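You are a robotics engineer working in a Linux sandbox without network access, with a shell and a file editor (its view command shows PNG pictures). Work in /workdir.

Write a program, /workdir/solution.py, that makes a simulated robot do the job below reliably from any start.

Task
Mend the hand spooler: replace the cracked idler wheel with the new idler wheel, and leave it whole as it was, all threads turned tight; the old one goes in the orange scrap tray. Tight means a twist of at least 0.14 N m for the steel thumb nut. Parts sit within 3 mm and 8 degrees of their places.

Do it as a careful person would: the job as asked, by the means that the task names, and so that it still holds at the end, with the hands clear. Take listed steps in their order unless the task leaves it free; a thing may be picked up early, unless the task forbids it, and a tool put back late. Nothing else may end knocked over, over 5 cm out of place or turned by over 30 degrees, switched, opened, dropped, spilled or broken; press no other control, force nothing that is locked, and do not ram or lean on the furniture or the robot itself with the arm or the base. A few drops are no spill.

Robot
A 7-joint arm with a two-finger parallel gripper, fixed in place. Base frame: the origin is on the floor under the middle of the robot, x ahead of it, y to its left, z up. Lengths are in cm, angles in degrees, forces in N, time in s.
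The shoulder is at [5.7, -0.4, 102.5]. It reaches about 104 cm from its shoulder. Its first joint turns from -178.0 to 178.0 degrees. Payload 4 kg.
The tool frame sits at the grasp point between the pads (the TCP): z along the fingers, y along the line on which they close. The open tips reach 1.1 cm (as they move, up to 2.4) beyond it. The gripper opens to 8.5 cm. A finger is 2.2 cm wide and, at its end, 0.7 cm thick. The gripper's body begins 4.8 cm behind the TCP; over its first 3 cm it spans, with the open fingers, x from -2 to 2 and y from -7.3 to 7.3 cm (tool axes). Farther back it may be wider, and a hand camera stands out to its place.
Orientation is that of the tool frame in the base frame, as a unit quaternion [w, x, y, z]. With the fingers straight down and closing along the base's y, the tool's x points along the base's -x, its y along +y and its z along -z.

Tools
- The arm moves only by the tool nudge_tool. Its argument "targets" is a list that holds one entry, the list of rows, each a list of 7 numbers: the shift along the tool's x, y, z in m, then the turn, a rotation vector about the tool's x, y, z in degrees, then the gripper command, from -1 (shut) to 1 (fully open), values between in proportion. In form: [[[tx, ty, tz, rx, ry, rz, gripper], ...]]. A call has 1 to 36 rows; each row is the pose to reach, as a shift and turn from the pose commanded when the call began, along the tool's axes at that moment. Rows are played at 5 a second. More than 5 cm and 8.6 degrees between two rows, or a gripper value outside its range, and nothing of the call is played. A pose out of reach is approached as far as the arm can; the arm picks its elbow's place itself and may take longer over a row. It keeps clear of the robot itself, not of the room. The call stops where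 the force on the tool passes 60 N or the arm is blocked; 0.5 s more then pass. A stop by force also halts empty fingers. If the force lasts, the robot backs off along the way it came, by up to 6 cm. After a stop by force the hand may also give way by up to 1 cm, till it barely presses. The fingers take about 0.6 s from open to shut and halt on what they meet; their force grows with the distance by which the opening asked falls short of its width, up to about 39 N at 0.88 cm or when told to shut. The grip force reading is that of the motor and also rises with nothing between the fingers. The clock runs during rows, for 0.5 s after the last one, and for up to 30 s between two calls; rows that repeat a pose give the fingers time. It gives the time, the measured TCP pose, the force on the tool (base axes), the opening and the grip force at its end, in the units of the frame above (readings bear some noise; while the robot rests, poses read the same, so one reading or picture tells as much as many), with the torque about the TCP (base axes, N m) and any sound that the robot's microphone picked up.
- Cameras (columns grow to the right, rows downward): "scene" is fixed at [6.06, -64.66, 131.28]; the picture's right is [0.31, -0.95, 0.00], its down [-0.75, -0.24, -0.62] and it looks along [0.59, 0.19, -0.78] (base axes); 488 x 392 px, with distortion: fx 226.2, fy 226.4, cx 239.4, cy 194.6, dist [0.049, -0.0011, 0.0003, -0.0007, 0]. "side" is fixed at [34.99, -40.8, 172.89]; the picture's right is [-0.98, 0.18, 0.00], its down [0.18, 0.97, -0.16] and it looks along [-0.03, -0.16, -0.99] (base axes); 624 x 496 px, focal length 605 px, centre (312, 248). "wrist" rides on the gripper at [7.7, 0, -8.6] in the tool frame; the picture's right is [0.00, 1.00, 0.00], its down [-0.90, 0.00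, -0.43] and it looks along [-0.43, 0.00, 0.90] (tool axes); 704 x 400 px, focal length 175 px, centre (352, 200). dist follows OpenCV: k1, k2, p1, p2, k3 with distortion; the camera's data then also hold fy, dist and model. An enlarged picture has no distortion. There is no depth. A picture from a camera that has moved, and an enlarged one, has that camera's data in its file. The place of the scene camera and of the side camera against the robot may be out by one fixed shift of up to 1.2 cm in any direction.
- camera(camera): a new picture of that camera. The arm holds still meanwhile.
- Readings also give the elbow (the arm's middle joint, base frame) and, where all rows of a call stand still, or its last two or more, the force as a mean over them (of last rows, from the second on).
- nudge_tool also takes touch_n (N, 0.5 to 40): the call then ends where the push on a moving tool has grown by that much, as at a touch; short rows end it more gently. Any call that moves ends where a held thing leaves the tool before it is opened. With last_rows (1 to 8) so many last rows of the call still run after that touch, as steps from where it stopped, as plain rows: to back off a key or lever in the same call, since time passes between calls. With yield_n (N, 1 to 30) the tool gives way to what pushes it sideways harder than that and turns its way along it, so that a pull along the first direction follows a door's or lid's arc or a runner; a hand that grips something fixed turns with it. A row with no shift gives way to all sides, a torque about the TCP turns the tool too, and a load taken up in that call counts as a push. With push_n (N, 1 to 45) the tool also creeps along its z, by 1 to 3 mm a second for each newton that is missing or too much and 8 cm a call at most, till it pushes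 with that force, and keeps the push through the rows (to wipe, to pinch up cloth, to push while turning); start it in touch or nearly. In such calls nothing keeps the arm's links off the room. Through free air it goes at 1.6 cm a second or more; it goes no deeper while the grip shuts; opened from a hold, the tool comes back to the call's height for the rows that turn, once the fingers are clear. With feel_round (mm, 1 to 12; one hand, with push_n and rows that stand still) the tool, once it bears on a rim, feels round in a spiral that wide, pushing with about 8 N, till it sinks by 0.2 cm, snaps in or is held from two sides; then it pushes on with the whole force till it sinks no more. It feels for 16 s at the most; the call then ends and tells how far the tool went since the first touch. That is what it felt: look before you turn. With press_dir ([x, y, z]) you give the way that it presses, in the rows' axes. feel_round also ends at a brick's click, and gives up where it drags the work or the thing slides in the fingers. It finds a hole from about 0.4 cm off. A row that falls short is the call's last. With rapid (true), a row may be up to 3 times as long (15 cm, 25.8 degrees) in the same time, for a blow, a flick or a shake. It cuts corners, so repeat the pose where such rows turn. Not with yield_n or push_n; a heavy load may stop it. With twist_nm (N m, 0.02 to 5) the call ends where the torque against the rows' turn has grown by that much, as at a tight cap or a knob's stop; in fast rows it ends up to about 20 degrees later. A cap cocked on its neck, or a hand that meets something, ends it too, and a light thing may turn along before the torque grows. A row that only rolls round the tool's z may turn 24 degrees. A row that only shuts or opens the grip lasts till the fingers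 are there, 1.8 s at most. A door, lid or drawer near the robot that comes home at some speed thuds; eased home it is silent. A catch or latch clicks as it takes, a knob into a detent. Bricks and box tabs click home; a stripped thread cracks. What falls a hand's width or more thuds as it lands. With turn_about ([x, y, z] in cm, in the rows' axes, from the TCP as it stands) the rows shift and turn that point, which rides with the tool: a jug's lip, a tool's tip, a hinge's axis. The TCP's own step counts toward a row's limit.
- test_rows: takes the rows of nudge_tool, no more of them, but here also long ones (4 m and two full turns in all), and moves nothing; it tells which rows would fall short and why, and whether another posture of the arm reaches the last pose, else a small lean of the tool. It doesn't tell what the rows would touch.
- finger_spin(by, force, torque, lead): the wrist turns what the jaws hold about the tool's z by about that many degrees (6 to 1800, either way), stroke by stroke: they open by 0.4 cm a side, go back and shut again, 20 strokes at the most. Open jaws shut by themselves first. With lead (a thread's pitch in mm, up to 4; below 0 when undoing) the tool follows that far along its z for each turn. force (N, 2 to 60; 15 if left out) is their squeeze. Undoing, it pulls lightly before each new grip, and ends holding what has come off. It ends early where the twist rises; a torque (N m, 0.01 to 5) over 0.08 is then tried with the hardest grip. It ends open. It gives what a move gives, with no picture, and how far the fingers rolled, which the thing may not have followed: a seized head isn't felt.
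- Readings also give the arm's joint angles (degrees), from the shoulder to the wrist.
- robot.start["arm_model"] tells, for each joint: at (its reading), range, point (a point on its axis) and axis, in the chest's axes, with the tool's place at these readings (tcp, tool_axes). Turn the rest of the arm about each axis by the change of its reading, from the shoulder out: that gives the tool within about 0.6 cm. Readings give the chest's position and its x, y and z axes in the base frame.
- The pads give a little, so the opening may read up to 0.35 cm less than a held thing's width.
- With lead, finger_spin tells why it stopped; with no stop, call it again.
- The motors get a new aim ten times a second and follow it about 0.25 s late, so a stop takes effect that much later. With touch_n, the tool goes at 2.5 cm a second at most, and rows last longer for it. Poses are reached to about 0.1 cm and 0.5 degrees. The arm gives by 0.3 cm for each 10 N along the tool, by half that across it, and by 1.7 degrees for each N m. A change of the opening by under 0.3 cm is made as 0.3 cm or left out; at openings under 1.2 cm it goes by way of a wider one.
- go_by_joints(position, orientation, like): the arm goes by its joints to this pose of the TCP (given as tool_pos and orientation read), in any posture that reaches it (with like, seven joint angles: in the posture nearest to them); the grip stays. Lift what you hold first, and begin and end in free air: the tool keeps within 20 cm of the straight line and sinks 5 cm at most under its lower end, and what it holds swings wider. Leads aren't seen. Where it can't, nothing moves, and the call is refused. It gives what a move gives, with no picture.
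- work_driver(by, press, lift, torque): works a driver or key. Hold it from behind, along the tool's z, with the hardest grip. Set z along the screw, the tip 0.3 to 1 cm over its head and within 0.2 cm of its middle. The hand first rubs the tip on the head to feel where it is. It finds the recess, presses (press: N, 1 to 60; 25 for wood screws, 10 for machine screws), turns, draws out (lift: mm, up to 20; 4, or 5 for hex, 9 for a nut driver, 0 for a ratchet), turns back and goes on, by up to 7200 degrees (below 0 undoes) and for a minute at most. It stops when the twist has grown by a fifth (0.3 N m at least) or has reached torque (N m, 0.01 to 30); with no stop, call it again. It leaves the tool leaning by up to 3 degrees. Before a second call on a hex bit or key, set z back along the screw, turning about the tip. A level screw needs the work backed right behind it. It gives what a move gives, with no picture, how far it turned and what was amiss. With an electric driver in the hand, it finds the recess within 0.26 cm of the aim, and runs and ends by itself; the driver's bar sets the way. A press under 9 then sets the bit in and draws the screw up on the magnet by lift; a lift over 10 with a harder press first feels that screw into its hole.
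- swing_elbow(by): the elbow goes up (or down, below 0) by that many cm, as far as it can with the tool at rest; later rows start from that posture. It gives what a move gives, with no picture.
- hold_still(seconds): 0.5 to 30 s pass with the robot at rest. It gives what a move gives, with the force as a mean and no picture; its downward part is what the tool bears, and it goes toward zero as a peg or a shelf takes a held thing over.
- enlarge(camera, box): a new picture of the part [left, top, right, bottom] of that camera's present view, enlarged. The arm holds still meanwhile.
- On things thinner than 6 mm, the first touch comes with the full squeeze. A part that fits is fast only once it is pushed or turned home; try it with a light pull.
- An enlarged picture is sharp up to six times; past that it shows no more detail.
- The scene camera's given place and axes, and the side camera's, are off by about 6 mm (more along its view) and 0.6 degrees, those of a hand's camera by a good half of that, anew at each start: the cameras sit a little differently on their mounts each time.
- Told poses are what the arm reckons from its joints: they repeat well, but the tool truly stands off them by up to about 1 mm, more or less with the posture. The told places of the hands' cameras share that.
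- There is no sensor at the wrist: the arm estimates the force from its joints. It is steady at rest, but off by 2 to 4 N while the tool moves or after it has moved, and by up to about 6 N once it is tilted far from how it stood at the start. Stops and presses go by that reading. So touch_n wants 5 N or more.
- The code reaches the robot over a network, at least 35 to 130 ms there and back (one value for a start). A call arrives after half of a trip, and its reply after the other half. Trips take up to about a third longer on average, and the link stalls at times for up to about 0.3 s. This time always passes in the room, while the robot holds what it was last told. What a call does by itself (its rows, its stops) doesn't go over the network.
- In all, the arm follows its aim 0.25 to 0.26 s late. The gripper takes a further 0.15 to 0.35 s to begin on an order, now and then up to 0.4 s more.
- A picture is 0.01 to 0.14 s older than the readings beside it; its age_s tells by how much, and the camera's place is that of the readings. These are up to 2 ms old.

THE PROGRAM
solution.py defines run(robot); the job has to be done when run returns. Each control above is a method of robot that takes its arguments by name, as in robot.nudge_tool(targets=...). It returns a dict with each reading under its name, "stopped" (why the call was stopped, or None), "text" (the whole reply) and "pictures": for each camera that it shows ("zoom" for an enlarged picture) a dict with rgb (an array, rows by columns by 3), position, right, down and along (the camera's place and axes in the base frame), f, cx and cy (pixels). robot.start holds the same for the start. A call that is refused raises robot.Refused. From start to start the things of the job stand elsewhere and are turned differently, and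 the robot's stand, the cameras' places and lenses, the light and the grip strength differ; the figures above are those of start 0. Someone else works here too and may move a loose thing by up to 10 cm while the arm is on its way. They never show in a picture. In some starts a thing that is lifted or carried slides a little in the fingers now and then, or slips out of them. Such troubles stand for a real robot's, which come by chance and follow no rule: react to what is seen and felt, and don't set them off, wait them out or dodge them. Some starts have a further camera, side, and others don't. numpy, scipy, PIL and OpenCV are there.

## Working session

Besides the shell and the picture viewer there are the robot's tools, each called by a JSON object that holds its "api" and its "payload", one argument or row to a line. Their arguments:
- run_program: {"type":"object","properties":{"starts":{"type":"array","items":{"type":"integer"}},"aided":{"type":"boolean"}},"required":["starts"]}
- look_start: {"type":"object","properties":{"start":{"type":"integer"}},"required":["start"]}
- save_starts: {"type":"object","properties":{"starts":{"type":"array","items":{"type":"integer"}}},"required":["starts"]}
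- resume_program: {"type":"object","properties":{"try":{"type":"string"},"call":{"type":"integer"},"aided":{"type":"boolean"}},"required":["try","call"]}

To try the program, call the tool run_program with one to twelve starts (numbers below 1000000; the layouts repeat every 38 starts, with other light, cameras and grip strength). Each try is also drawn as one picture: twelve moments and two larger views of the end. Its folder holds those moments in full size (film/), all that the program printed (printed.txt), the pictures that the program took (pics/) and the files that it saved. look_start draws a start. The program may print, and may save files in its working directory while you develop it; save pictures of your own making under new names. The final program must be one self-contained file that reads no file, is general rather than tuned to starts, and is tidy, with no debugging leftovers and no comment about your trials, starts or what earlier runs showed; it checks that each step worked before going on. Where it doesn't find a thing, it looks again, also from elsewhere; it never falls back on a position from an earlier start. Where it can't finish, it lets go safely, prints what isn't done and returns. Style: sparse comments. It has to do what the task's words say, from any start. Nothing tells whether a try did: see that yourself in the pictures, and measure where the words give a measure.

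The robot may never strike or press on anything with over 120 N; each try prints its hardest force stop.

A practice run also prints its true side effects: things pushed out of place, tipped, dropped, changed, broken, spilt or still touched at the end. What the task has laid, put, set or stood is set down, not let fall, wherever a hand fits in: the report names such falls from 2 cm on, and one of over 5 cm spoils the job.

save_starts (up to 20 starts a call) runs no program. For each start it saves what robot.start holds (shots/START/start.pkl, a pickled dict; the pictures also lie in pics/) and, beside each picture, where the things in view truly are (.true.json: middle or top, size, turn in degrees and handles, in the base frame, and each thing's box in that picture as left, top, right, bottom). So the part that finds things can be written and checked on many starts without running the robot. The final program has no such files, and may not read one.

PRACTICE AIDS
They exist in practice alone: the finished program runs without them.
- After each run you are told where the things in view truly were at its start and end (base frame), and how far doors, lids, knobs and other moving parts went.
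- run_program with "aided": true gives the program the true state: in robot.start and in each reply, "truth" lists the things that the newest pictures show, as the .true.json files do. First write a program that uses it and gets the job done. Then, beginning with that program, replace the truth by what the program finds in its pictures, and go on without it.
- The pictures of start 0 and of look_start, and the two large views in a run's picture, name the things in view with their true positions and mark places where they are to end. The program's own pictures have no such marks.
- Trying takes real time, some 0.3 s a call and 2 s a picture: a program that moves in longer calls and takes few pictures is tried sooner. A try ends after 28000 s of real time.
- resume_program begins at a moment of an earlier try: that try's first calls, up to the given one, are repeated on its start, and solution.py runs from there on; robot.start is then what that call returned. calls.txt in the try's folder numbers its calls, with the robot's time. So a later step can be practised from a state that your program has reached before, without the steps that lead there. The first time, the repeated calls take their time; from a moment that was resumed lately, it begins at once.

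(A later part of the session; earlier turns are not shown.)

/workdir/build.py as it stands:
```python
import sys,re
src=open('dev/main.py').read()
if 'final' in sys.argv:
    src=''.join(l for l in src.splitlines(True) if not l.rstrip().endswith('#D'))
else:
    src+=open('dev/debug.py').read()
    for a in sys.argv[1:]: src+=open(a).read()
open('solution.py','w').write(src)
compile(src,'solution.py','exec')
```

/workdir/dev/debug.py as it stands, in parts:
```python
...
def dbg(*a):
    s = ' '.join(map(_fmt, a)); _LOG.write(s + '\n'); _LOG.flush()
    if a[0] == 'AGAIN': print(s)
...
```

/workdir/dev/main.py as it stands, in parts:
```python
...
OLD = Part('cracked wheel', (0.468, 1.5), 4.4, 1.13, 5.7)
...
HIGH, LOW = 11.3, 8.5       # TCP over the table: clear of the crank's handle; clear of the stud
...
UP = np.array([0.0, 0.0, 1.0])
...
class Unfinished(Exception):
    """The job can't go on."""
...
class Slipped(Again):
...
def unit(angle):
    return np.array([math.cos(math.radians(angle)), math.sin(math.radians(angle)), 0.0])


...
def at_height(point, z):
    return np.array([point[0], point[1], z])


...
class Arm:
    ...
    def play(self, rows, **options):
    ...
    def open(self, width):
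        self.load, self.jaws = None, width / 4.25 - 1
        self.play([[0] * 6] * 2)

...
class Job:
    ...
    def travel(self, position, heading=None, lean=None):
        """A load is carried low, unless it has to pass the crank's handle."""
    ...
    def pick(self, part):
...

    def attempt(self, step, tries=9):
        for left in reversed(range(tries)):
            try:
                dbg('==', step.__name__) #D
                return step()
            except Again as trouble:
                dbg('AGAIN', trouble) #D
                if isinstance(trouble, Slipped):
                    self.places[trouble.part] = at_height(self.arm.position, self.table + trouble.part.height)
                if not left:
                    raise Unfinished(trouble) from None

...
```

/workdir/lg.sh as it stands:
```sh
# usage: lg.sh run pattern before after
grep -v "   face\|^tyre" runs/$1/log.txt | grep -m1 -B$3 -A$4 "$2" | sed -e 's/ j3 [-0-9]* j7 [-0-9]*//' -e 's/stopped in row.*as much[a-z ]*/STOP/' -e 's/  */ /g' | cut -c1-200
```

{"api": "run_program", "payload": {
  "starts": [25,26,27,28,29,30,31,32,33,34,35,17],
  "aided": true
}}

```text
start 25: the program ran to its end; ended at 665 s after 198 calls; force stops 0; side effects: none; picture: runs/023_start25/film.png
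truly, at the start (base frame, cm): hand spooler middle [44.8, -47.0, 76.4], turned -158.0 degrees; new idler wheel middle [52.7, -20.6, 74.6], turned -99.0 degrees; steel thumb nut middle [43.1, -47.7, 78.9], turned -158.0 degrees; cracked idler wheel middle [43.1, -47.7, 77.4], turned -158.0 degrees; tray top [66.3, -16.8, 74.4], turned -135.0 degrees; orange scrap tray middle [66.3, -16.8, 75.0], turned -135.0 degrees; crank wheel middle [49.1, -45.3, 77.4], turned to 0.0 degrees (shut 0.0, open 360.0); bobbin pulley middle [39.9, -49.0, 77.5], turned to 0.0 degrees (shut 0.0, open 360.0)
truly, at the end (base frame, cm): hand spooler middle [44.8, -47.0, 76.4], turned -158.0 degrees; new idler wheel middle [43.1, -47.7, 77.4], turned -157.0 degrees; steel thumb nut middle [43.1, -47.6, 78.9], turned -52.0 degrees; cracked idler wheel middle [66.4, -16.7, 75.0], turned 135.0 degrees; tray top [66.4, -16.8, 74.4], turned -135.0 degrees; bobbin pulley middle [39.9, -48.9, 77.5], turned to 0.0 degrees (shut 0.0, open 360.0); crank wheel middle [49.0, -45.3, 77.4], turned to 0.0 degrees (shut 0.0, open 360.0); lace roof middle [28.4, -61.7, 77.3], turned -45.0 degrees; lace spire middle [18.2, -52.1, 78.9], turned -135.0 degrees; hand spooler leaflet middle [74.0, -53.9, 87.3], turned -120.0 degrees; tall lace wall middle [21.2, -72.1, 81.1], turned -135.0 degrees; tall lace wall middle [18.5, -69.5, 81.1], turned -135.0 degrees; tall lace wall middle [23.9, -74.8, 81.1], turned -135.0 degrees; tall lace wall middle [26.6, -77.5, 81.1], turned -135.0 degrees; lace fence middle [15.8, -66.7, 76.8], turned -135.0 degrees; narrow panel holder middle [17.1, -68.0, 74.9], turned -135.0 degrees
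truly, parts that move: crank wheel turns from 0 (shut) to 360 (open) degrees: 0 at the start, 0 to 0 on the way, 0 at the end; bobbin pulley turns from 0 (shut) to 360 (open) degrees: 0 at the start, 0 to 0 on the way, 0 at the end
The spooler is mended.

start 26: the program ran to its end; ended at 819 s after 285 calls; force stops 0; side effects: none; picture: runs/023_start26/film.png
truly, at the start (base frame, cm): hand spooler middle [16.0, -48.3, 76.4], turned -174.0 degrees; new idler wheel middle [32.9, -58.8, 74.6], turned 153.0 degrees; steel thumb nut middle [14.2, -48.5, 78.9], turned -174.0 degrees; cracked idler wheel middle [14.2, -48.5, 77.4], turned -174.0 degrees; tray top [17.6, -63.0, 74.4], turned -88.0 degrees; bobbin pulley middle [10.8, -48.9, 77.5], turned to 0.0 degrees (shut 0.0, open 360.0); lace spire middle [-19.0, -49.7, 78.9], turned 180.0 degrees; crank wheel middle [20.6, -47.8, 77.4], turned to 0.0 degrees (shut 0.0, open 360.0); lace roof middle [-18.5, -63.7, 77.3], turned -90.0 degrees; lace fence middle [-31.0, -46.9, 76.8], turned -180.0 degrees; orange scrap tray middle [17.6, -63.0, 75.0], turned -88.0 degrees; lace fence middle [-31.0, -50.7, 76.8], turned -180.0 degrees
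truly, at the end (base frame, cm): hand spooler middle [16.0, -48.3, 76.4], turned -174.0 degrees; new idler wheel middle [14.2, -48.5, 77.4], turned 77.0 degrees; steel thumb nut middle [14.2, -48.5, 78.9], turned -22.0 degrees; cracked idler wheel middle [17.5, -63.1, 75.0], turned 167.0 degrees; tray top [17.6, -63.0, 74.4], turned -88.0 degrees; bobbin pulley middle [10.7, -48.9, 77.5], turned to -0.0 degrees (shut 0.0, open 360.0); crank wheel middle [20.6, -47.8, 77.4], turned to 0.0 degrees (shut 0.0, open 360.0); orange scrap tray middle [17.6, -63.0, 75.0], turned -88.0 degrees; lace spire middle [-19.0, -49.7, 78.9], turned 180.0 degrees; lace roof middle [-18.5, -63.7, 77.3], turned -90.0 degrees; hand spooler leaflet middle [21.6, -86.9, 87.3], turned 167.0 degrees
truly, parts that move: bobbin pulley turns from 0 (shut) to 360 (open) degrees: 0 at the start, 0 to 0 on the way, -0 at the end; crank wheel turns from 0 (shut) to 360 (open) degrees: 0 at the start, 0 to 0 on the way, 0 at the end
AGAIN the thumb nut slipped out of the fingers
AGAIN the thumb nut slipped out of the fingers
AGAIN the fingers missed the thumb nut
AGAIN the thumb nut slipped out of the fingers
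AGAIN the thumb nut slipped out of the fingers
The spooler is mended.

start 27: the program ran to its end; ended at 699 s after 222 calls; force stops 0; side effects: none; picture: runs/023_start27/film.png
truly, at the start (base frame, cm): hand spooler middle [10.9, -67.3, 76.4], turned 156.0 degrees; new idler wheel middle [9.5, -46.3, 74.6], turned 23.0 degrees; steel thumb nut middle [9.3, -66.5, 78.9], turned 156.0 degrees; cracked idler wheel middle [9.3, -66.5, 77.4], turned 156.0 degrees; tray top [40.0, -58.7, 74.4], turned 180.0 degrees; bobbin pulley middle [6.1, -65.1, 77.5], turned to 0.0 degrees (shut 0.0, open 360.0); lace spire middle [-19.0, -49.7, 78.9], turned 180.0 degrees; crank wheel middle [15.2, -69.1, 77.4], turned to 0.0 degrees (shut 0.0, open 360.0); lace roof middle [-18.5, -63.7, 77.3], turned -90.0 degrees
truly, at the end (base frame, cm): hand spooler middle [10.9, -67.2, 76.4], turned 156.0 degrees; new idler wheel middle [9.3, -66.5, 77.4], turned 166.0 degrees; steel thumb nut middle [9.3, -66.5, 78.9], turned -41.0 degrees; cracked idler wheel middle [40.0, -58.8, 75.0], turned -90.0 degrees; tray top [40.1, -58.8, 74.4], turned -180.0 degrees; bobbin pulley middle [6.1, -65.1, 77.5], turned to -0.0 degrees (shut 0.0, open 360.0); crank wheel middle [15.1, -69.1, 77.4], turned to 0.0 degrees (shut 0.0, open 360.0); hand spooler leaflet middle [17.7, -90.2, 87.3], turned 176.0 degrees; lace roof middle [-18.5, -63.7, 77.3], turned -90.0 degrees; orange scrap tray middle [40.1, -58.8, 75.0], turned -180.0 degrees; lace spire middle [-19.0, -49.7, 78.9], turned 180.0 degrees; tall lace wall middle [-31.0, -66.0, 81.1], turned -180.0 degrees; tall lace wall middle [-31.0, -69.8, 81.1], turned -180.0 degrees; tall lace wall middle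 [-31.0, -62.2, 81.1], turned -180.0 degrees; tall lace wall middle [-31.0, -73.6, 81.1], turned -180.0 degrees; lace fence middle [-31.0, -58.3, 76.8], turned -180.0 degrees
truly, parts that move: bobbin pulley turns from 0 (shut) to 360 (open) degrees: 0 at the start, 0 to 0 on the way, -0 at the end; crank wheel turns from 0 (shut) to 360 (open) degrees: 0 at the start, 0 to 0 on the way, 0 at the end
AGAIN the new wheel is no longer where it was
The spooler is mended.

start 28: the program ran to its end; ended at 651 s after 189 calls; force stops 0; side effects: none; picture: runs/023_start28/film.png
truly, at the start (base frame, cm): hand spooler middle [50.3, -30.1, 76.4], turned -132.0 degrees; new idler wheel middle [38.3, -45.6, 74.6], turned -155.0 degrees; steel thumb nut middle [49.0, -31.4, 78.9], turned -132.0 degrees; cracked idler wheel middle [49.0, -31.4, 77.4], turned -132.0 degrees; tray top [66.3, -16.8, 74.4], turned -135.0 degrees; crank wheel middle [53.4, -26.7, 77.4], turned to 0.0 degrees (shut 0.0, open 360.0); bobbin pulley middle [46.7, -34.0, 77.5], turned to 0.0 degrees (shut 0.0, open 360.0); orange scrap tray middle [66.3, -16.8, 75.0], turned -135.0 degrees; hand spooler leaflet middle [78.4, -51.8, 87.3], turned -119.0 degrees
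truly, at the end (base frame, cm): hand spooler middle [50.2, -30.1, 76.4], turned -133.0 degrees; new idler wheel middle [49.0, -31.4, 77.4], turned 132.0 degrees; steel thumb nut middle [49.0, -31.4, 78.9], turned -69.0 degrees; cracked idler wheel middle [66.4, -16.8, 75.0], turned -50.0 degrees; tray top [66.3, -16.8, 74.4], turned -135.0 degrees; bobbin pulley middle [46.6, -34.0, 77.5], turned to -0.0 degrees (shut 0.0, open 360.0); crank wheel middle [53.3, -26.7, 77.4], turned to -0.0 degrees (shut 0.0, open 360.0); orange scrap tray middle [66.3, -16.8, 75.0], turned -135.0 degrees; hand spooler leaflet middle [78.4, -51.8, 87.3], turned -119.0 degrees; lace roof middle [28.4, -61.7, 77.3], turned -45.0 degrees; lace spire middle [18.2, -52.1, 78.9], turned -135.0 degrees
truly, parts that move: crank wheel turns from 0 (shut) to 360 (open) degrees: 0 at the start, 0 to 0 on the way, -0 at the end; bobbin pulley turns from 0 (shut) to 360 (open) degrees: 0 at the start, 0 to 0 on the way, -0 at the end
The spooler is mended.

start 29: the program ran to its end; ended at 646 s after 189 calls; force stops 0; side effects: none; picture: runs/023_start29/film.png
truly, at the start (base frame, cm): hand spooler middle [30.5, -61.2, 76.4], turned -162.0 degrees; new idler wheel middle [12.3, -71.6, 74.6], turned -3.0 degrees; steel thumb nut middle [28.8, -61.8, 78.9], turned -162.0 degrees; cracked idler wheel middle [28.8, -61.8, 77.4], turned -162.0 degrees; tray top [50.0, -58.7, 74.4], turned 180.0 degrees; lace spire middle [-9.0, -49.7, 78.9], turned 180.0 degrees; lace fence middle [-21.0, -46.9, 76.8], turned -180.0 degrees; lace fence middle [-21.0, -50.7, 76.8], turned -180.0 degrees; lace fence middle [-21.0, -54.5, 76.8], turned -180.0 degrees; tall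 lace wall middle [-21.0, -62.2, 81.1], turned -180.0 degrees; lace roof middle [-8.5, -63.7, 77.3], turned -90.0 degrees; lace fence middle [-21.0, -58.3, 76.8], turned -180.0 degrees; tall lace wall middle [-21.0, -66.0, 81.1], turned -180.0 degrees; narrow panel holder middle [-21.0, -60.2, 74.9], turned 180.0 degrees; tall lace wall middle [-21.0, -69.8, 81.1], turned -180.0 degrees
truly, at the end (base frame, cm): hand spooler middle [30.5, -61.2, 76.4], turned -162.0 degrees; new idler wheel middle [28.8, -61.7, 77.4], turned -65.0 degrees; steel thumb nut middle [28.8, -61.7, 78.9], turned 73.0 degrees; cracked idler wheel middle [50.1, -58.8, 75.0], turned -75.0 degrees; tray top [50.0, -58.7, 74.4], turned 180.0 degrees; bobbin pulley middle [25.5, -62.8, 77.5], turned to -0.0 degrees (shut 0.0, open 360.0); crank wheel middle [34.9, -59.8, 77.4], turned to 0.0 degrees (shut 0.0, open 360.0); orange scrap tray middle [50.0, -58.7, 75.0], turned 180.0 degrees; hand spooler leaflet middle [35.3, -87.3, 87.3], turned -180.0 degrees; lace roof middle [-8.5, -63.7, 77.3], turned -90.0 degrees; lace spire middle [-9.0, -49.7, 78.9], turned 180.0 degrees
truly, parts that move: crank wheel turns from 0 (shut) to 360 (open) degrees: 0 at the start, 0 to 0 on the way, 0 at the end; bobbin pulley turns from 0 (shut) to 360 (open) degrees: 0 at the start, 0 to 0 on the way, -0 at the end
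The spooler is mended.

start 30: the program ran to its end; ended at 632 s after 186 calls; force stops 0; side effects: none; picture: runs/023_start30/film.png
truly, at the start (base frame, cm): hand spooler middle [27.5, -47.4, 76.4], turned -147.0 degrees; new idler wheel middle [3.7, -43.1, 74.6], turned 48.0 degrees; steel thumb nut middle [26.0, -48.4, 78.9], turned -147.0 degrees; cracked idler wheel middle [26.0, -48.4, 77.4], turned -147.0 degrees; tray top [45.0, -53.7, 74.4], turned -180.0 degrees; crank wheel middle [31.4, -44.8, 77.4], turned to 0.0 degrees (shut 0.0, open 360.0); orange scrap tray middle [45.0, -53.7, 75.0], turned -180.0 degrees; bobbin pulley middle [23.1, -50.3, 77.5], turned to 0.0 degrees (shut 0.0, open 360.0)
truly, at the end (base frame, cm): hand spooler middle [27.5, -47.4, 76.4], turned -147.0 degrees; new idler wheel middle [26.0, -48.3, 77.4], turned 0.0 degrees; steel thumb nut middle [26.0, -48.3, 78.9], turned 3.0 degrees; cracked idler wheel middle [45.0, -53.8, 75.0], turned -71.0 degrees; tray top [45.0, -53.7, 74.4], turned -180.0 degrees; bobbin pulley middle [23.1, -50.2, 77.5], turned to -0.0 degrees (shut 0.0, open 360.0); crank wheel middle [31.3, -44.8, 77.4], turned to -0.0 degrees (shut 0.0, open 360.0); orange scrap tray middle [45.0, -53.7, 75.0], turned -180.0 degrees; hand spooler leaflet middle [19.1, -81.1, 87.3], turned 175.0 degrees; lace spire middle [-14.0, -44.7, 78.9], turned -180.0 degrees; lace roof middle [-13.5, -58.7, 77.3], turned -90.0 degrees
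truly, parts that move: crank wheel turns from 0 (shut) to 360 (open) degrees: 0 at the start, 0 to 0 on the way, -0 at the end; bobbin pulley turns from 0 (shut) to 360 (open) degrees: 0 at the start, 0 to 0 on the way, -0 at the end
The spooler is mended.

start 31: the program ran to its end; ended at 699 s after 225 calls; force stops 0; side effects: none; picture: runs/023_start31/film.png
truly, at the start (base frame, cm): hand spooler middle [43.7, -30.7, 76.4], turned -117.0 degrees; new idler wheel middle [29.3, -39.4, 74.6], turned -10.0 degrees; steel thumb nut middle [42.9, -32.3, 78.9], turned -117.0 degrees; cracked idler wheel middle [42.9, -32.3, 77.4], turned -117.0 degrees; tray top [62.7, -13.2, 74.4], turned -135.0 degrees; lace spire middle [14.6, -48.6, 78.9], turned -135.0 degrees; lace roof middle [24.9, -58.1, 77.3], turned -45.0 degrees; tall lace wall middle [15.0, -65.9, 81.1], turned -135.0 degrees; lace fence middle [6.9, -57.8, 76.8], turned -135.0 degrees; lace fence middle [9.5, -60.5, 76.8], turned -135.0 degrees; lace fence middle [4.2, -55.1, 76.8], turned -135.0 degrees; tall lace wall middle [17.7, -68.6, 81.1], turned -135.0 degrees; lace fence middle [12.2, -63.1, 76.8], turned -135.0 degrees; bobbin pulley middle [41.3, -35.4, 77.5], turned to 0.0 degrees (shut 0.0, open 360.0); tall lace wall middle [20.4, -71.3, 81.1], turned -135.0 degrees; narrow panel holder middle [13.6, -64.5, 74.9], turned -135.0 degrees
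truly, at the end (base frame, cm): hand spooler middle [43.6, -30.7, 76.4], turned -117.0 degrees; new idler wheel middle [42.8, -32.3, 77.4], turned -97.0 degrees; steel thumb nut middle [42.8, -32.3, 78.9], turned -57.0 degrees; cracked idler wheel middle [62.7, -13.2, 75.0], turned -45.0 degrees; tray top [62.7, -13.2, 74.4], turned -135.0 degrees; bobbin pulley middle [41.2, -35.4, 77.5], turned to 0.0 degrees (shut 0.0, open 360.0); crank wheel middle [45.7, -26.6, 77.4], turned to -0.0 degrees (shut 0.0, open 360.0); hand spooler leaflet middle [69.5, -46.5, 87.3], turned -132.0 degrees; orange scrap tray middle [62.7, -13.2, 75.0], turned -135.0 degrees; lace roof middle [24.9, -58.1, 77.3], turned -45.0 degrees; lace spire middle [14.6, -48.6, 78.9], turned -135.0 degrees; tall lace wall middle [15.0, -65.9, 81.1], turned -135.0 degrees; tall lace wall middle [17.7, -68.6, 81.1], turned -135.0 degrees
truly, parts that move: bobbin pulley turns from 0 (shut) to 360 (open) degrees: 0 at the start, 0 to 0 on the way, 0 at the end; crank wheel turns from 0 (shut) to 360 (open) degrees: 0 at the start, 0 to 0 on the way, -0 at the end
AGAIN the thumb nut is no longer where it was
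The spooler is mended.

start 32: the program ran to its end; ended at 636 s after 184 calls; force stops 0; side effects: none; picture: runs/023_start32/film.png
truly, at the start (base frame, cm): hand spooler middle [37.9, -45.8, 76.4], turned 177.0 degrees; new idler wheel middle [27.2, -54.8, 74.6], turned 166.0 degrees; steel thumb nut middle [36.1, -45.7, 78.9], turned 177.0 degrees; cracked idler wheel middle [36.1, -45.7, 77.4], turned 177.0 degrees; tray top [37.4, -58.5, 74.4], turned -177.0 degrees; lace spire middle [-9.0, -44.7, 78.9], turned 180.0 degrees; bobbin pulley middle [32.6, -45.5, 77.5], turned to 0.0 degrees (shut 0.0, open 360.0); lace roof middle [-8.5, -58.7, 77.3], turned -90.0 degrees; lace fence middle [-21.0, -41.9, 76.8], turned -180.0 degrees; lace fence middle [-21.0, -45.7, 76.8], turned -180.0 degrees; tall lace wall middle [-21.0, -57.2, 81.1], turned -180.0 degrees; tall lace wall middle [-21.0, -61.0, 81.1], turned -180.0 degrees; crank wheel middle [42.5, -46.1, 77.4], turned to 0.0 degrees (shut 0.0, open 360.0); narrow panel holder middle [-21.0, -55.2, 74.9], turned 180.0 degrees; orange scrap tray middle [37.4, -58.5, 75.0], turned -177.0 degrees; tall lace wall middle [-21.0, -64.8, 81.1], turned -180.0 degrees
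truly, at the end (base frame, cm): hand spooler middle [37.9, -45.8, 76.4], turned 177.0 degrees; new idler wheel middle [36.1, -45.7, 77.4], turned 153.0 degrees; steel thumb nut middle [36.1, -45.7, 78.9], turned -179.0 degrees; cracked idler wheel middle [37.4, -58.5, 75.0], turned -87.0 degrees; tray top [37.4, -58.6, 74.4], turned -177.0 degrees; bobbin pulley middle [32.6, -45.5, 77.5], turned to -0.0 degrees (shut 0.0, open 360.0); crank wheel middle [42.5, -46.1, 77.4], turned to 0.0 degrees (shut 0.0, open 360.0); orange scrap tray middle [37.4, -58.6, 75.0], turned -177.0 degrees; hand spooler leaflet middle [31.9, -85.3, 87.3], turned 161.0 degrees
truly, parts that move: bobbin pulley turns from 0 (shut) to 360 (open) degrees: 0 at the start, 0 to 0 on the way, -0 at the end; crank wheel turns from 0 (shut) to 360 (open) degrees: 0 at the start, 0 to 0 on the way, 0 at the end
The spooler is mended.

start 33: the program ran to its end; ended at 682 s after 207 calls; force stops 0; side effects: none; picture: runs/023_start33/film.png
truly, at the start (base frame, cm): hand spooler middle [23.2, -65.1, 76.4], turned -137.0 degrees; new idler wheel middle [4.3, -69.4, 74.6], turned 12.0 degrees; steel thumb nut middle [21.9, -66.3, 78.9], turned -137.0 degrees; cracked idler wheel middle [21.9, -66.3, 77.4], turned -137.0 degrees; tray top [45.0, -68.7, 74.4], turned 180.0 degrees; lace spire middle [-14.0, -59.7, 78.9], turned 180.0 degrees; lace fence middle [-26.0, -56.9, 76.8], turned -180.0 degrees; lace fence middle [-26.0, -60.7, 76.8], turned -180.0 degrees; lace fence middle [-26.0, -64.5, 76.8], turned -180.0 degrees
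truly, at the end (base frame, cm): hand spooler middle [23.2, -65.1, 76.4], turned -137.0 degrees; new idler wheel middle [21.9, -66.3, 77.4], turned -15.0 degrees; steel thumb nut middle [21.9, -66.3, 78.9], turned -5.0 degrees; cracked idler wheel middle [45.0, -68.9, 75.0], turned -76.0 degrees; tray top [45.0, -68.7, 74.4], turned 180.0 degrees; bobbin pulley middle [19.4, -68.7, 77.5], turned to -0.0 degrees (shut 0.0, open 360.0); crank wheel middle [26.6, -62.0, 77.4], turned to 0.0 degrees (shut 0.0, open 360.0); orange scrap tray middle [45.0, -68.7, 75.0], turned 180.0 degrees; hand spooler leaflet middle [34.1, -91.9, 87.3], turned 169.0 degrees; lace roof middle [-13.5, -73.7, 77.3], turned -90.0 degrees; lace spire middle [-14.0, -59.7, 78.9], turned 180.0 degrees
truly, parts that move: crank wheel turns from 0 (shut) to 360 (open) degrees: 0 at the start, 0 to 0 on the way, 0 at the end; bobbin pulley turns from 0 (shut) to 360 (open) degrees: 0 at the start, 0 to 0 on the way, -0 at the end
The spooler is mended.

start 34: the program ran to its end; ended at 735 s after 260 calls; force stops 0; side effects: none; picture: runs/023_start34/film.png
truly, at the start (base frame, cm): hand spooler middle [52.7, -25.1, 76.4], turned 163.0 degrees; new idler wheel middle [34.1, -36.8, 74.6], turned 120.0 degrees; steel thumb nut middle [51.0, -24.5, 78.9], turned 163.0 degrees; cracked idler wheel middle [51.0, -24.5, 77.4], turned 163.0 degrees; tray top [66.3, -9.7, 74.4], turned -135.0 degrees; orange scrap tray middle [66.3, -9.7, 75.0], turned -135.0 degrees
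truly, at the end (base frame, cm): hand spooler middle [52.7, -25.0, 76.4], turned 163.0 degrees; new idler wheel middle [50.9, -24.5, 77.4], turned 3.0 degrees; steel thumb nut middle [51.0, -24.5, 78.9], turned 88.0 degrees; cracked idler wheel middle [66.3, -9.8, 75.0], turned -45.0 degrees; tray top [66.3, -9.7, 74.4], turned -135.0 degrees; bobbin pulley middle [47.6, -23.5, 77.5], turned to -0.0 degrees (shut 0.0, open 360.0); crank wheel middle [57.1, -26.4, 77.4], turned to -0.0 degrees (shut 0.0, open 360.0); orange scrap tray middle [66.3, -9.7, 75.0], turned -135.0 degrees; hand spooler leaflet middle [81.1, -41.6, 87.3], turned -142.0 degrees; lace roof middle [28.4, -54.6, 77.3], turned -45.0 degrees; lace spire middle [18.2, -45.0, 78.9], turned -135.0 degrees
truly, parts that move: bobbin pulley turns from 0 (shut) to 360 (open) degrees: 0 at the start, 0 to 0 on the way, -0 at the end; crank wheel turns from 0 (shut) to 360 (open) degrees: 0 at the start, 0 to 0 on the way, -0 at the end
AGAIN the thumb nut slipped out of the fingers
AGAIN the thumb nut slipped out of the fingers
AGAIN the thumb nut slipped out of the fingers
The spooler is mended.

start 35: the program ran to its end; ended at 644 s after 192 calls; force stops 0; side effects: none; picture: runs/023_start35/film.png
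truly, at the start (base frame, cm): hand spooler middle [29.9, -48.3, 76.4], turned -139.0 degrees; new idler wheel middle [8.4, -46.0, 74.6], turned -17.0 degrees; steel thumb nut middle [28.5, -49.5, 78.9], turned -139.0 degrees; cracked idler wheel middle [28.5, -49.5, 77.4], turned -139.0 degrees; tray top [50.0, -53.7, 74.4], turned 180.0 degrees; crank wheel middle [33.4, -45.3, 77.4], turned to 0.0 degrees (shut 0.0, open 360.0); orange scrap tray middle [50.0, -53.7, 75.0], turned 180.0 degrees
truly, at the end (base frame, cm): hand spooler middle [29.9, -48.3, 76.4], turned -139.0 degrees; new idler wheel middle [28.5, -49.5, 77.4], turned -177.0 degrees; steel thumb nut middle [28.5, -49.5, 78.9], turned -9.0 degrees; cracked idler wheel middle [50.1, -53.8, 75.0], turned -90.0 degrees; tray top [50.0, -53.8, 74.4], turned 180.0 degrees; bobbin pulley middle [25.9, -51.8, 77.5], turned to 0.0 degrees (shut 0.0, open 360.0); crank wheel middle [33.4, -45.3, 77.4], turned to -0.0 degrees (shut 0.0, open 360.0); orange scrap tray middle [50.0, -53.8, 75.0], turned 180.0 degrees; hand spooler leaflet middle [29.5, -81.5, 87.3], turned -175.0 degrees; lace spire middle [-9.0, -44.7, 78.9], turned 180.0 degrees; lace roof middle [-8.5, -58.7, 77.3], turned -90.0 degrees
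truly, parts that move: crank wheel turns from 0 (shut) to 360 (open) degrees: 0 at the start, 0 to 0 on the way, -0 at the end; bobbin pulley turns from 0 (shut) to 360 (open) degrees: 0 at the start, 0 to 0 on the way, 0 at the end
The spooler is mended.

start 17: the program ran to its end; ended at 662 s after 204 calls; force stops 0; side effects: none; picture: runs/023_start17/film.png
truly, at the start (base frame, cm): hand spooler middle [24.1, -50.0, 76.4], turned -156.0 degrees; new idler wheel middle [29.4, -67.0, 74.6], turned -31.0 degrees; steel thumb nut middle [22.4, -50.8, 78.9], turned -156.0 degrees; cracked idler wheel middle [22.4, -50.8, 77.4], turned -156.0 degrees; tray top [45.0, -58.7, 74.4], turned 180.0 degrees
truly, at the end (base frame, cm): hand spooler middle [24.1, -50.0, 76.4], turned -156.0 degrees; new idler wheel middle [22.4, -50.7, 77.4], turned 92.0 degrees; steel thumb nut middle [22.4, -50.7, 78.9], turned -123.0 degrees; cracked idler wheel middle [45.1, -58.7, 75.0], turned -90.0 degrees; tray top [45.0, -58.7, 74.4], turned 180.0 degrees; bobbin pulley middle [19.2, -52.1, 77.5], turned to 0.0 degrees (shut 0.0, open 360.0); crank wheel middle [28.3, -48.2, 77.4], turned to -0.0 degrees (shut 0.0, open 360.0); orange scrap tray middle [45.0, -58.7, 75.0], turned 180.0 degrees; hand spooler leaflet middle [29.9, -87.3, 87.3], turned 163.0 degrees; lace spire middle [-14.0, -49.7, 78.9], turned 180.0 degrees; lace roof middle [-13.5, -63.7, 77.3], turned -90.0 degrees
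truly, parts that move: crank wheel turns from 0 (shut) to 360 (open) degrees: 0 at the start, 0 to 0 on the way, -0 at the end; bobbin pulley turns from 0 (shut) to 360 (open) degrees: 0 at the start, 0 to 0 on the way, 0 at the end
AGAIN the thumb nut slipped out of the fingers
The spooler is mended.
```

```bash
cd /workdir; for s in 26 34; do echo == $s; grep -v "   face\|^tyre\|^sight\|^rims\|^stud\|^hole" runs/023_start$s/log.txt | grep -B5 "^AGAIN" | sed -e 's/ j3 [-0-9]* j7 [-0-9]*//' -e 's/stopped in row.*as much[a-z ]*/STOP/' -e 's/  */ /g' | cut -c1-190; done
```

```text
== 26
 t297.3 [ 14.26 -48.52 82.04] h119.8 l0.3 w2.52 F[1.3, 0.9, -0.2] {'by': -360, 'force': 30, 'torque': 0.6, 'lead': -1} it has come off its thread and is still held ste[ 14.2 -48.5 80. ]t0
 t298.9 [ 14.27 -48.48 83.36] h113.8 l0.4 w2.52 F[0.3, 0.5, -1.5] {'touch_n': 7} ste*[-0. 0. 2.1]t0
free [ 5.02 -60.78 74.01] 6.49
 t304.7 [ 8.9 -55.74 82.74] h-52.4 l0.1 w2.52 F[1.1, 0.0, 0.5] ste*[-0. -0. 2.]t1
 t308.1 [ 5.53 -60.1 82.6 ] h-154.2 l0.3 w0.0 F[1.8, 0.8, 0.7] stopped in row 15: the held thing left the tool; the command ste[ 5.7 -58.4 75.1]t52
AGAIN the thumb nut slipped out of the fingers
--
 t331.5 [ 5.15 -58.49 77.19] h103.9 l0.3 w2.65 F[1.1, 1.3, 0.8] 
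 t333.1 [ 5.17 -58.52 82.46] h103.9 l0.3 w2.65 F[0.7, -0.1, 0.9] ste*[-0.1 0. 2.1]t51
free [ -0.98 -48.53 74.01] 6.50
lay [ -5.23 -55.28 74.01] -56.50 50.57 [0.04 0.04 1.89] 1.31
 t336.5 [ 0.23 -57.02 82.53] h-161.6 l0.4 w0.0 F[1.3, 0.0, 0.7] stopped in row 14: the held thing left the tool; the command ste[ -3.7 -55.2 74.8]t180
AGAIN the thumb nut slipped out of the fingers
--
 t367.8 [ -2.89 -56.65 78.37] h-60.4 l21.9 w3.81 F[1.5, 0.7, -0.6] 
 t370.1 [ -3.28 -55.97 76.5 ] h-60.3 l22.2 w3.81 F[2.8, -0.3, 3.5] {'touch_n': 6.0} 
 t371.3 [ -3.28 -55.85 76.51] h-60.3 l22.2 w3.81 F[2.0, -0.1, 0.8] 
 t372.9 [ -3.24 -55.89 76.64] h-60.3 l22.3 w0.0 F[4.0, 0.5, 2.8] 
 t374.3 [ -3.33 -55.87 76.53] h-60.3 l22.3 w3.81 F[2.7, 0.1, 0.0] 
AGAIN the fingers missed the thumb nut
--
 t413.5 [ -9.62 -56.94 76.75] h-9.6 l22.2 w2.52 F[2.8, -0.2, -1.0] ste[-10.5 -56.8 74.9]t180
 t415.1 [ -9.7 -56.91 82.51] h-9.6 l22.2 w2.52 F[-0.2, 0.7, -2.5] ste*[-0.1 -0. 2.1]t180
free [ 5.02 -60.53 74.01] 6.54
lay [ 0.02 -51.78 74.01] -51.60 53.00 [ 0.03 -0.01 2.35] 1.14
 t418.1 [ 0.11 -51.82 82.56] h-51.7 l0.4 w0.0 F[0.6, -0.1, -0.2] stopped in row 12: the held thing left the tool; the command ste[ 1.1 -51.9 75.2]t65
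AGAIN the thumb nut slipped out of the fingers
--
 t438.4 [ 0. -51.36 76.78] h-40.1 l0.3 w3.81 F[0.2, 0.4, 0.2] {'touch_n': 8.0} 
 t440.2 [ 0. -51.36 76.79] h-40.1 l0.3 w2.48 F[0.1, 0.4, 1.0] 
 t441.8 [ 0.01 -51.37 82.53] h-40.0 l0.3 w2.48 F[1.1, 0.3, -1.1] ste*[0. 0. 1.9]t0
free [ 5.27 -65.53 74.01] 6.49
 t443.7 [ 2.19 -57.05 82.46] h-76.4 l0.2 w0.0 F[-1.3, 1.9, -1.2] stopped in row 6: the held thing left the tool; the commande ste[ 1.4 -54.9 74.8]t0
AGAIN the thumb nut slipped out of the fingers
== 34
 t376.8 [ 47.42 -35.88 79.43] h-119.7 l0.0 w3.84 F[-1.1, 1.2, 1.1] 
 t378.2 [ 47.51 -35.81 78.32] h-119.7 l0.0 w3.84 F[-1.2, -0.5, 2.8] 
 t379.6 [ 47.44 -35.89 76.68] h-119.7 l0.0 w3.84 F[0.3, -0.6, 2.4] {'touch_n': 8.0} 
 t381.1 [ 47.45 -35.9 76.7 ] h-119.7 l0.0 w2.52 F[0.6, -1.2, 2.9] 
 t382.4 [ 47.41 -35.87 82.56] h-119.7 l0.0 w0.0 F[-1.5, -0.2, -1.0] stopped in row 5: the held thing left the tool; the commande ste[ 48.3 -34.8 75.3]t91
AGAIN the thumb nut slipped out of the fingers
--
 t423.8 [ 37.34 -37.16 79.38] h-80.2 l0.1 w3.75 F[-1.4, -0.8, 2.0] 
 t425.1 [ 37.27 -37.05 78.38] h-80.2 l0.1 w3.75 F[-1.3, -0.7, 0.6] 
 t426.4 [ 37.37 -37.12 76.74] h-80.2 l0.2 w3.75 F[-1.9, 0.0, 1.5] {'touch_n': 8.0} 
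 t428.0 [ 37.37 -37.11 76.76] h-80.2 l0.5 w2.49 F[-0.7, -0.4, 0.7] 
 t429.2 [ 37.39 -37.1 82.55] h-80.2 l0.5 w0.0 F[0.1, -0.5, -1.4] stopped in row 5: the held thing left the tool; the commande ste[ 39.3 -37.3 75.2]t63
AGAIN the thumb nut slipped out of the fingers
--
 t446.3 [ 39.45 -38.63 81.7 ] h-7.9 l0.4 w3.81 F[-1.9, -0.4, 1.3] 
 t447.5 [ 39.43 -38.61 79.49] h-7.9 l0.4 w3.81 F[-3.0, 0.1, 0.9] 
 t449.8 [ 39.43 -38.7 77.06] h-8.0 l0.4 w3.81 F[-1.6, -0.8, 1.4] {'touch_n': 6.0} 
 t451.3 [ 39.43 -38.69 77.07] h-8.0 l0.4 w2.61 F[-1.5, -0.6, 1.6] 
 t452.6 [ 39.5 -38.7 82.48] h-8.0 l0.4 w0.0 F[-1.0, -1.1, 0.2] stopped in row 5: the held thing left the tool; the commande ste[ 39.4 -38.8 75.1]t51
AGAIN the thumb nut slipped out of the fingers
```

```bash
cd /workdir && sed -i 's/def attempt(self, step, tries=9)/def attempt(self, step, tries=14)/' dev/main.py && cat > dev/exp_wheel.py <<'EOF'

import random
_scrap = Job.scrap_old_wheel; _n = [0]
def scrap_old_wheel(self):
    arm = self.arm
    if arm.load is not OLD:
        self.pick(OLD)
        dbg('GOT', arm.reply['grip_width'], [(x['centre'], x.get('tilt')) for x in arm.reply.get('truth') or [] if x['name'].startswith('cracked')])
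    if _n[0] >= 5:
        return _scrap(self)
    _n[0] += 1
    spot = self.stud + random.uniform(2, 6) * unit(random.uniform(0, 360))
    self.travel(at_height(spot, self.table + LOW))
    arm.open(6.0); arm.play([[0] * 6] * 4)
    dbg('DROP', arm.position, [(np.array([unit(self.axis), unit(self.axis + 90), UP]) @ (np.array(x['centre']) - at_height(self.stud, self.table)), x.get('tilt')) for x in arm.reply.get('truth') or [] if x['name'].startswith('cracked')])
    raise Slipped(OLD)
Job.scrap_old_wheel = scrap_old_wheel
def _stop(self): raise Unfinished('test over')
Job.fit_new_wheel = _stop
EOF
python3 build.py dev/exp_wheel.py && python3 -c "import solution" && echo ok
```

```text
ok
```

{"api": "run_program", "payload": {
  "starts": [25,28,29,30],
  "aided": true
}}

```text
start 25: the program ran to its end; ended at 488 s after 196 calls; force stops 0; side effects: none; picture: runs/024_start25/film.png
truly, at the start (base frame, cm): hand spooler middle [44.8, -47.0, 76.4], turned -158.0 degrees; new idler wheel middle [52.7, -20.6, 74.6], turned -99.0 degrees; steel thumb nut middle [43.1, -47.7, 78.9], turned -158.0 degrees; cracked idler wheel middle [43.1, -47.7, 77.4], turned -158.0 degrees; tray top [66.3, -16.8, 74.4], turned -135.0 degrees; orange scrap tray middle [66.3, -16.8, 75.0], turned -135.0 degrees; crank wheel middle [49.1, -45.3, 77.4], turned to 0.0 degrees (shut 0.0, open 360.0); bobbin pulley middle [39.9, -49.0, 77.5], turned to 0.0 degrees (shut 0.0, open 360.0)
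truly, at the end (base frame, cm): hand spooler middle [44.8, -47.0, 76.4], turned -158.0 degrees; new idler wheel middle [52.7, -20.6, 74.6], turned -99.0 degrees; steel thumb nut middle [40.5, -36.2, 74.8], turned 11.0 degrees; cracked idler wheel middle [67.2, -17.7, 75.0], turned 163.0 degrees; tray top [66.3, -16.8, 74.4], turned -135.0 degrees; orange scrap tray middle [66.3, -16.8, 75.0], turned -135.0 degrees; crank wheel middle [49.1, -45.3, 77.4], turned to 0.0 degrees (shut 0.0, open 360.0); hand spooler leaflet middle [74.0, -53.9, 87.3], turned -120.0 degrees; bobbin pulley middle [39.9, -49.0, 77.5], turned to -0.1 degrees (shut 0.0, open 360.0)
truly, parts that move: crank wheel turns from 0 (shut) to 360 (open) degrees: 0 at the start, 0 to 0 on the way, 0 at the end; bobbin pulley turns from 0 (shut) to 360 (open) degrees: 0 at the start, -0.2 to 0 on the way, -0.1 at the end
AGAIN the cracked wheel slipped out of the fingers
AGAIN the cracked wheel slipped out of the fingers
AGAIN the cracked wheel slipped out of the fingers
AGAIN the cracked wheel slipped out of the fingers
AGAIN the cracked wheel slipped out of the fingers
Stopped: test over. Not done: fitting the new wheel, putting the nut back on, tightening the nut.

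start 28: the program ran to its end; ended at 737 s after 542 calls; force stops 0; side effects: none; picture: runs/024_start28/film.png
truly, at the start (base frame, cm): hand spooler middle [50.3, -30.1, 76.4], turned -132.0 degrees; new idler wheel middle [38.3, -45.6, 74.6], turned -155.0 degrees; steel thumb nut middle [49.0, -31.4, 78.9], turned -132.0 degrees; cracked idler wheel middle [49.0, -31.4, 77.4], turned -132.0 degrees; tray top [66.3, -16.8, 74.4], turned -135.0 degrees; crank wheel middle [53.4, -26.7, 77.4], turned to 0.0 degrees (shut 0.0, open 360.0); bobbin pulley middle [46.7, -34.0, 77.5], turned to 0.0 degrees (shut 0.0, open 360.0); orange scrap tray middle [66.3, -16.8, 75.0], turned -135.0 degrees; hand spooler leaflet middle [78.4, -51.8, 87.3], turned -119.0 degrees
truly, at the end (base frame, cm): hand spooler middle [50.3, -30.1, 76.4], turned -132.0 degrees; new idler wheel middle [38.3, -45.6, 74.6], turned -155.0 degrees; steel thumb nut middle [58.1, -40.6, 74.8], turned 178.0 degrees; cracked idler wheel middle [46.4, -27.3, 76.0], turned -103.0 degrees; tray top [66.3, -16.8, 74.4], turned -135.0 degrees; lace spire middle [18.2, -52.1, 78.9], turned -135.0 degrees; lace fence middle [7.7, -58.6, 76.8], turned -135.0 degrees; lace fence middle [10.4, -61.3, 76.8], turned -135.0 degrees; lace fence middle [13.1, -64.0, 76.8], turned -135.0 degrees; lace roof middle [28.4, -61.7, 77.3], turned -45.0 degrees; tall lace wall middle [18.5, -69.5, 81.1], turned -135.0 degrees; lace fence middle [15.8, -66.7, 76.8], turned -135.0 degrees; bobbin pulley middle [46.7, -34.0, 77.5], turned to 0.0 degrees (shut 0.0, open 360.0); narrow panel holder middle [17.1, -68.0, 74.9], turned -135.0 degrees; tall lace wall middle [21.2, -72.1,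 81.1], turned -135.0 degrees
truly, parts that move: crank wheel turns from 0 (shut) to 360 (open) degrees: 0 at the start, 0 to 0.1 on the way, 0.1 at the end; bobbin pulley turns from 0 (shut) to 360 (open) degrees: 0 at the start, 0 to 0 on the way, 0 at the end
AGAIN the cracked wheel slipped out of the fingers
AGAIN the cracked wheel is no longer where it was
AGAIN the cracked wheel slipped out of the fingers
AGAIN the cracked wheel slipped out of the fingers
AGAIN the cracked wheel slipped out of the fingers
AGAIN the cracked wheel is no longer where it was
Stopped: the cracked wheel was not found. Not done: putting the cracked wheel in the tray, fitting the new wheel, putting the nut back on, tightening the nut.

start 29: the program ran to its end; ended at 551 s after 280 calls; force stops 0; side effects: none; picture: runs/024_start29/film.png
truly, at the start (base frame, cm): hand spooler middle [30.5, -61.2, 76.4], turned -162.0 degrees; new idler wheel middle [12.3, -71.6, 74.6], turned -3.0 degrees; steel thumb nut middle [28.8, -61.8, 78.9], turned -162.0 degrees; cracked idler wheel middle [28.8, -61.8, 77.4], turned -162.0 degrees; tray top [50.0, -58.7, 74.4], turned 180.0 degrees; lace spire middle [-9.0, -49.7, 78.9], turned 180.0 degrees; lace fence middle [-21.0, -46.9, 76.8], turned -180.0 degrees; lace fence middle [-21.0, -50.7, 76.8], turned -180.0 degrees; lace fence middle [-21.0, -54.5, 76.8], turned -180.0 degrees; tall lace wall middle [-21.0, -62.2, 81.1], turned -180.0 degrees; lace roof middle [-8.5, -63.7, 77.3], turned -90.0 degrees; lace fence middle [-21.0, -58.3, 76.8], turned -180.0 degrees; tall lace wall middle [-21.0, -66.0, 81.1], turned -180.0 degrees; narrow panel holder middle [-21.0, -60.2, 74.9], turned 180.0 degrees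; tall lace wall middle [-21.0, -69.8, 81.1], turned -180.0 degrees
truly, at the end (base frame, cm): hand spooler middle [30.5, -61.2, 76.4], turned -162.0 degrees; new idler wheel middle [12.3, -71.6, 74.6], turned -3.0 degrees; steel thumb nut middle [19.9, -50.8, 74.8], turned 68.0 degrees; cracked idler wheel middle [29.7, -64.7, 76.6], turned -119.0 degrees; tray top [50.0, -58.7, 74.4], turned 180.0 degrees; bobbin pulley middle [25.5, -62.8, 77.5], turned to -1.9 degrees (shut 0.0, open 360.0); crank wheel middle [34.9, -59.8, 77.4], turned to 22.7 degrees (shut 0.0, open 360.0); hand spooler leaflet middle [35.3, -87.3, 87.3], turned -180.0 degrees; orange scrap tray middle [50.0, -58.7, 75.0], turned 180.0 degrees; lace roof middle [-8.5, -63.7, 77.3], turned -90.0 degrees; lace spire middle [-9.0, -49.7, 78.9], turned 180.0 degrees
truly, parts that move: crank wheel turns from 0 (shut) to 360 (open) degrees: 0 at the start, -0.1 to 23.4 on the way, 22.7 at the end; bobbin pulley turns from 0 (shut) to 360 (open) degrees: 0 at the start, -1.9 to 0 on the way, -1.9 at the end
AGAIN the cracked wheel slipped out of the fingers
AGAIN the cracked wheel slipped out of the fingers
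AGAIN the cracked wheel slipped out of the fingers
AGAIN the cracked wheel slipped out of the fingers
AGAIN the fingers met something at the cracked wheel
AGAIN the fingers met something at the cracked wheel
AGAIN the fingers met something at the cracked wheel
AGAIN the fingers met something at the cracked wheel
AGAIN the fingers met something at the cracked wheel
AGAIN the fingers met something at the cracked wheel
AGAIN the fingers met something at the cracked wheel
AGAIN the fingers met something at the cracked wheel
AGAIN the fingers met something at the cracked wheel
AGAIN the fingers met something at the cracked wheel
Stopped: the fingers met something at the cracked wheel. Not done: putting the cracked wheel in the tray, fitting the new wheel, putting the nut back on, tightening the nut.

start 30: the program ran to its end; ended at 481 s after 203 calls; force stops 0; side effects: none; picture: runs/024_start30/film.png
truly, at the start (base frame, cm): hand spooler middle [27.5, -47.4, 76.4], turned -147.0 degrees; new idler wheel middle [3.7, -43.1, 74.6], turned 48.0 degrees; steel thumb nut middle [26.0, -48.4, 78.9], turned -147.0 degrees; cracked idler wheel middle [26.0, -48.4, 77.4], turned -147.0 degrees; tray top [45.0, -53.7, 74.4], turned -180.0 degrees; crank wheel middle [31.4, -44.8, 77.4], turned to 0.0 degrees (shut 0.0, open 360.0); orange scrap tray middle [45.0, -53.7, 75.0], turned -180.0 degrees; bobbin pulley middle [23.1, -50.3, 77.5], turned to 0.0 degrees (shut 0.0, open 360.0)
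truly, at the end (base frame, cm): hand spooler middle [27.5, -47.4, 76.4], turned -147.0 degrees; new idler wheel middle [3.7, -43.1, 74.6], turned 48.0 degrees; steel thumb nut middle [29.3, -61.6, 74.8], turned -99.0 degrees; cracked idler wheel middle [45.0, -53.7, 75.0], turned -99.0 degrees; tray top [45.0, -53.7, 74.4], turned 180.0 degrees; orange scrap tray middle [45.0, -53.7, 75.0], turned 180.0 degrees; crank wheel middle [31.4, -44.8, 77.4], turned to 0.9 degrees (shut 0.0, open 360.0); bobbin pulley middle [23.1, -50.3, 77.5], turned to -0.3 degrees (shut 0.0, open 360.0); hand spooler leaflet middle [19.1, -81.1, 87.3], turned 175.0 degrees
truly, parts that move: crank wheel turns from 0 (shut) to 360 (open) degrees: 0 at the start, 0 to 0.9 on the way, 0.9 at the end; bobbin pulley turns from 0 (shut) to 360 (open) degrees: 0 at the start, -0.3 to 0 on the way, -0.3 at the end
AGAIN the cracked wheel slipped out of the fingers
AGAIN the cracked wheel slipped out of the fingers
AGAIN the cracked wheel slipped out of the fingers
AGAIN the cracked wheel slipped out of the fingers
AGAIN the cracked wheel slipped out of the fingers
Stopped: test over. Not done: fitting the new wheel, putting the nut back on, tightening the nut.
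```

```bash
cd /workdir; for s in 25 28 29 30; do echo == $s; grep -h "^DROP\|^GOT\|^AGAIN the [fc].*\(met\|longer\)" runs/024_start$s/log.txt | uniq -c | sed -e 's/  */ /g' -e 's/array//g' | cut -c1-130; done; ls runs/024_start29/pics | tail -4; ls runs/024_start28/pics | wc -l
```

```text
== 25
 1 GOT 4.39 [([43.1, -47.7, 81.2], 0)]
 1 DROP [ 37.7 -46.91 82.49] [(([ 5.29, -3. , 2.18]), 0)]
 1 GOT 4.39 [([37.1, -46.9, 80.8], 0)]
 1 DROP [ 41.28 -44.47 82.51] [(([ 0.45, -3.73, 2.18]), 0)]
 1 GOT 4.36 [([41.3, -44.4, 80.9], 0)]
 1 DROP [ 45.85 -46.44 82.49] [(([-2.96, -0.18, 4.38]), 0)]
 1 GOT 4.36 [([45.8, -46.4, 80.9], 0)]
 1 DROP [ 38.76 -46.38 82.55] [(([ 4.24, -9.27, 0.58]), 180)]
 1 GOT 4.36 [([35.7, -40.7, 80.8], 180)]
 1 DROP [ 40.98 -47.01 82.58] [(([ 0.56, -5.06, 1.68]), 34)]
 1 GOT 4.39 [([40.7, -43.2, 80.9], 35)]
== 28
 1 GOT 4.40 [([49.0, -31.4, 81.0], 0)]
 1 DROP [ 49.18 -34.12 82.55] [(([-0.73, 5.12, 1.7 ]), 146)]
 1 AGAIN the cracked wheel is no longer where it was
 1 GOT 4.36 [([51.5, -41.3, 80.8], 180)]
 1 DROP [ 54.18 -29.07 82.48] [(([-5.19, 2.16, 4.4 ]), 180)]
 1 GOT 4.36 [([54.2, -29.0, 80.7], 180)]
 1 DROP [ 51.08 -28.58 82.52] [(([-3.47, -0.47, 4.4 ]), 180)]
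 1 GOT 4.40 [([51.1, -28.6, 80.7], 180)]
 1 DROP [ 46.86 -27.64 82.45] [(([-1.21, -4.75, 2. ]), 136)]
 1 AGAIN the cracked wheel is no longer where it was
== 29
 1 GOT 4.39 [([28.8, -61.8, 81.1], 0)]
 1 DROP [ 24.44 -58.39 82.48] [(([ 3.09, -6.54, 0.65]), 0)]
 1 GOT 4.39 [([23.7, -56.4, 80.8], 0)]
 1 DROP [ 32.89 -62.38 82.42] [(([-3.97, 1.84, 4.45]), 0)]
 1 GOT 4.37 [([33.1, -62.2, 80.8], 0)]
 1 DROP [ 27.9 -63.96 82.48] [(([-0.11, 5.96, 1.55]), 154)]
 1 GOT 4.39 [([30.6, -67.3, 80.7], 154)]
 1 DROP [ 29.34 -65. 82.48] [(([0.04, 3.18, 2.75]), 160)]
 10 AGAIN the fingers met something at the cracked wheel
== 30
 1 GOT 4.39 [([26.1, -48.4, 81.1], 0)]
 1 DROP [ 25.51 -51.55 82.45] [(([-3.07, 5.94, 1.47]), 155)]
 1 GOT 4.39 [([31.8, -51.8, 80.8], 155)]
 1 DROP [ 30.04 -47.65 82.51] [(([-3.97, 0.33, 4.37]), 180)]
 1 GOT 4.39 [([29.5, -46.5, 80.6], 180)]
 1 DROP [ 28.16 -42.86 82.5 ] [(([-4.85, -9.11, 0.57]), 0)]
 1 GOT 4.39 [([25.1, -38.1, 80.7], 0)]
 1 DROP [ 28.31 -43.97 82.47] [(([-4.32, -2.42, 4.37]), 0)]
 1 GOT 4.39 [([28.3, -44.1, 80.8], 0)]
 1 DROP [ 30.54 -47.08 82.5 ] [(([-4.47, 1.38, 4.37]), 0)]
 1 GOT 4.36 [([30.5, -47.1, 81.0], 0)]
298_wrist.json
298_wrist.png
302_zoom.json
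302_zoom.png
758
```

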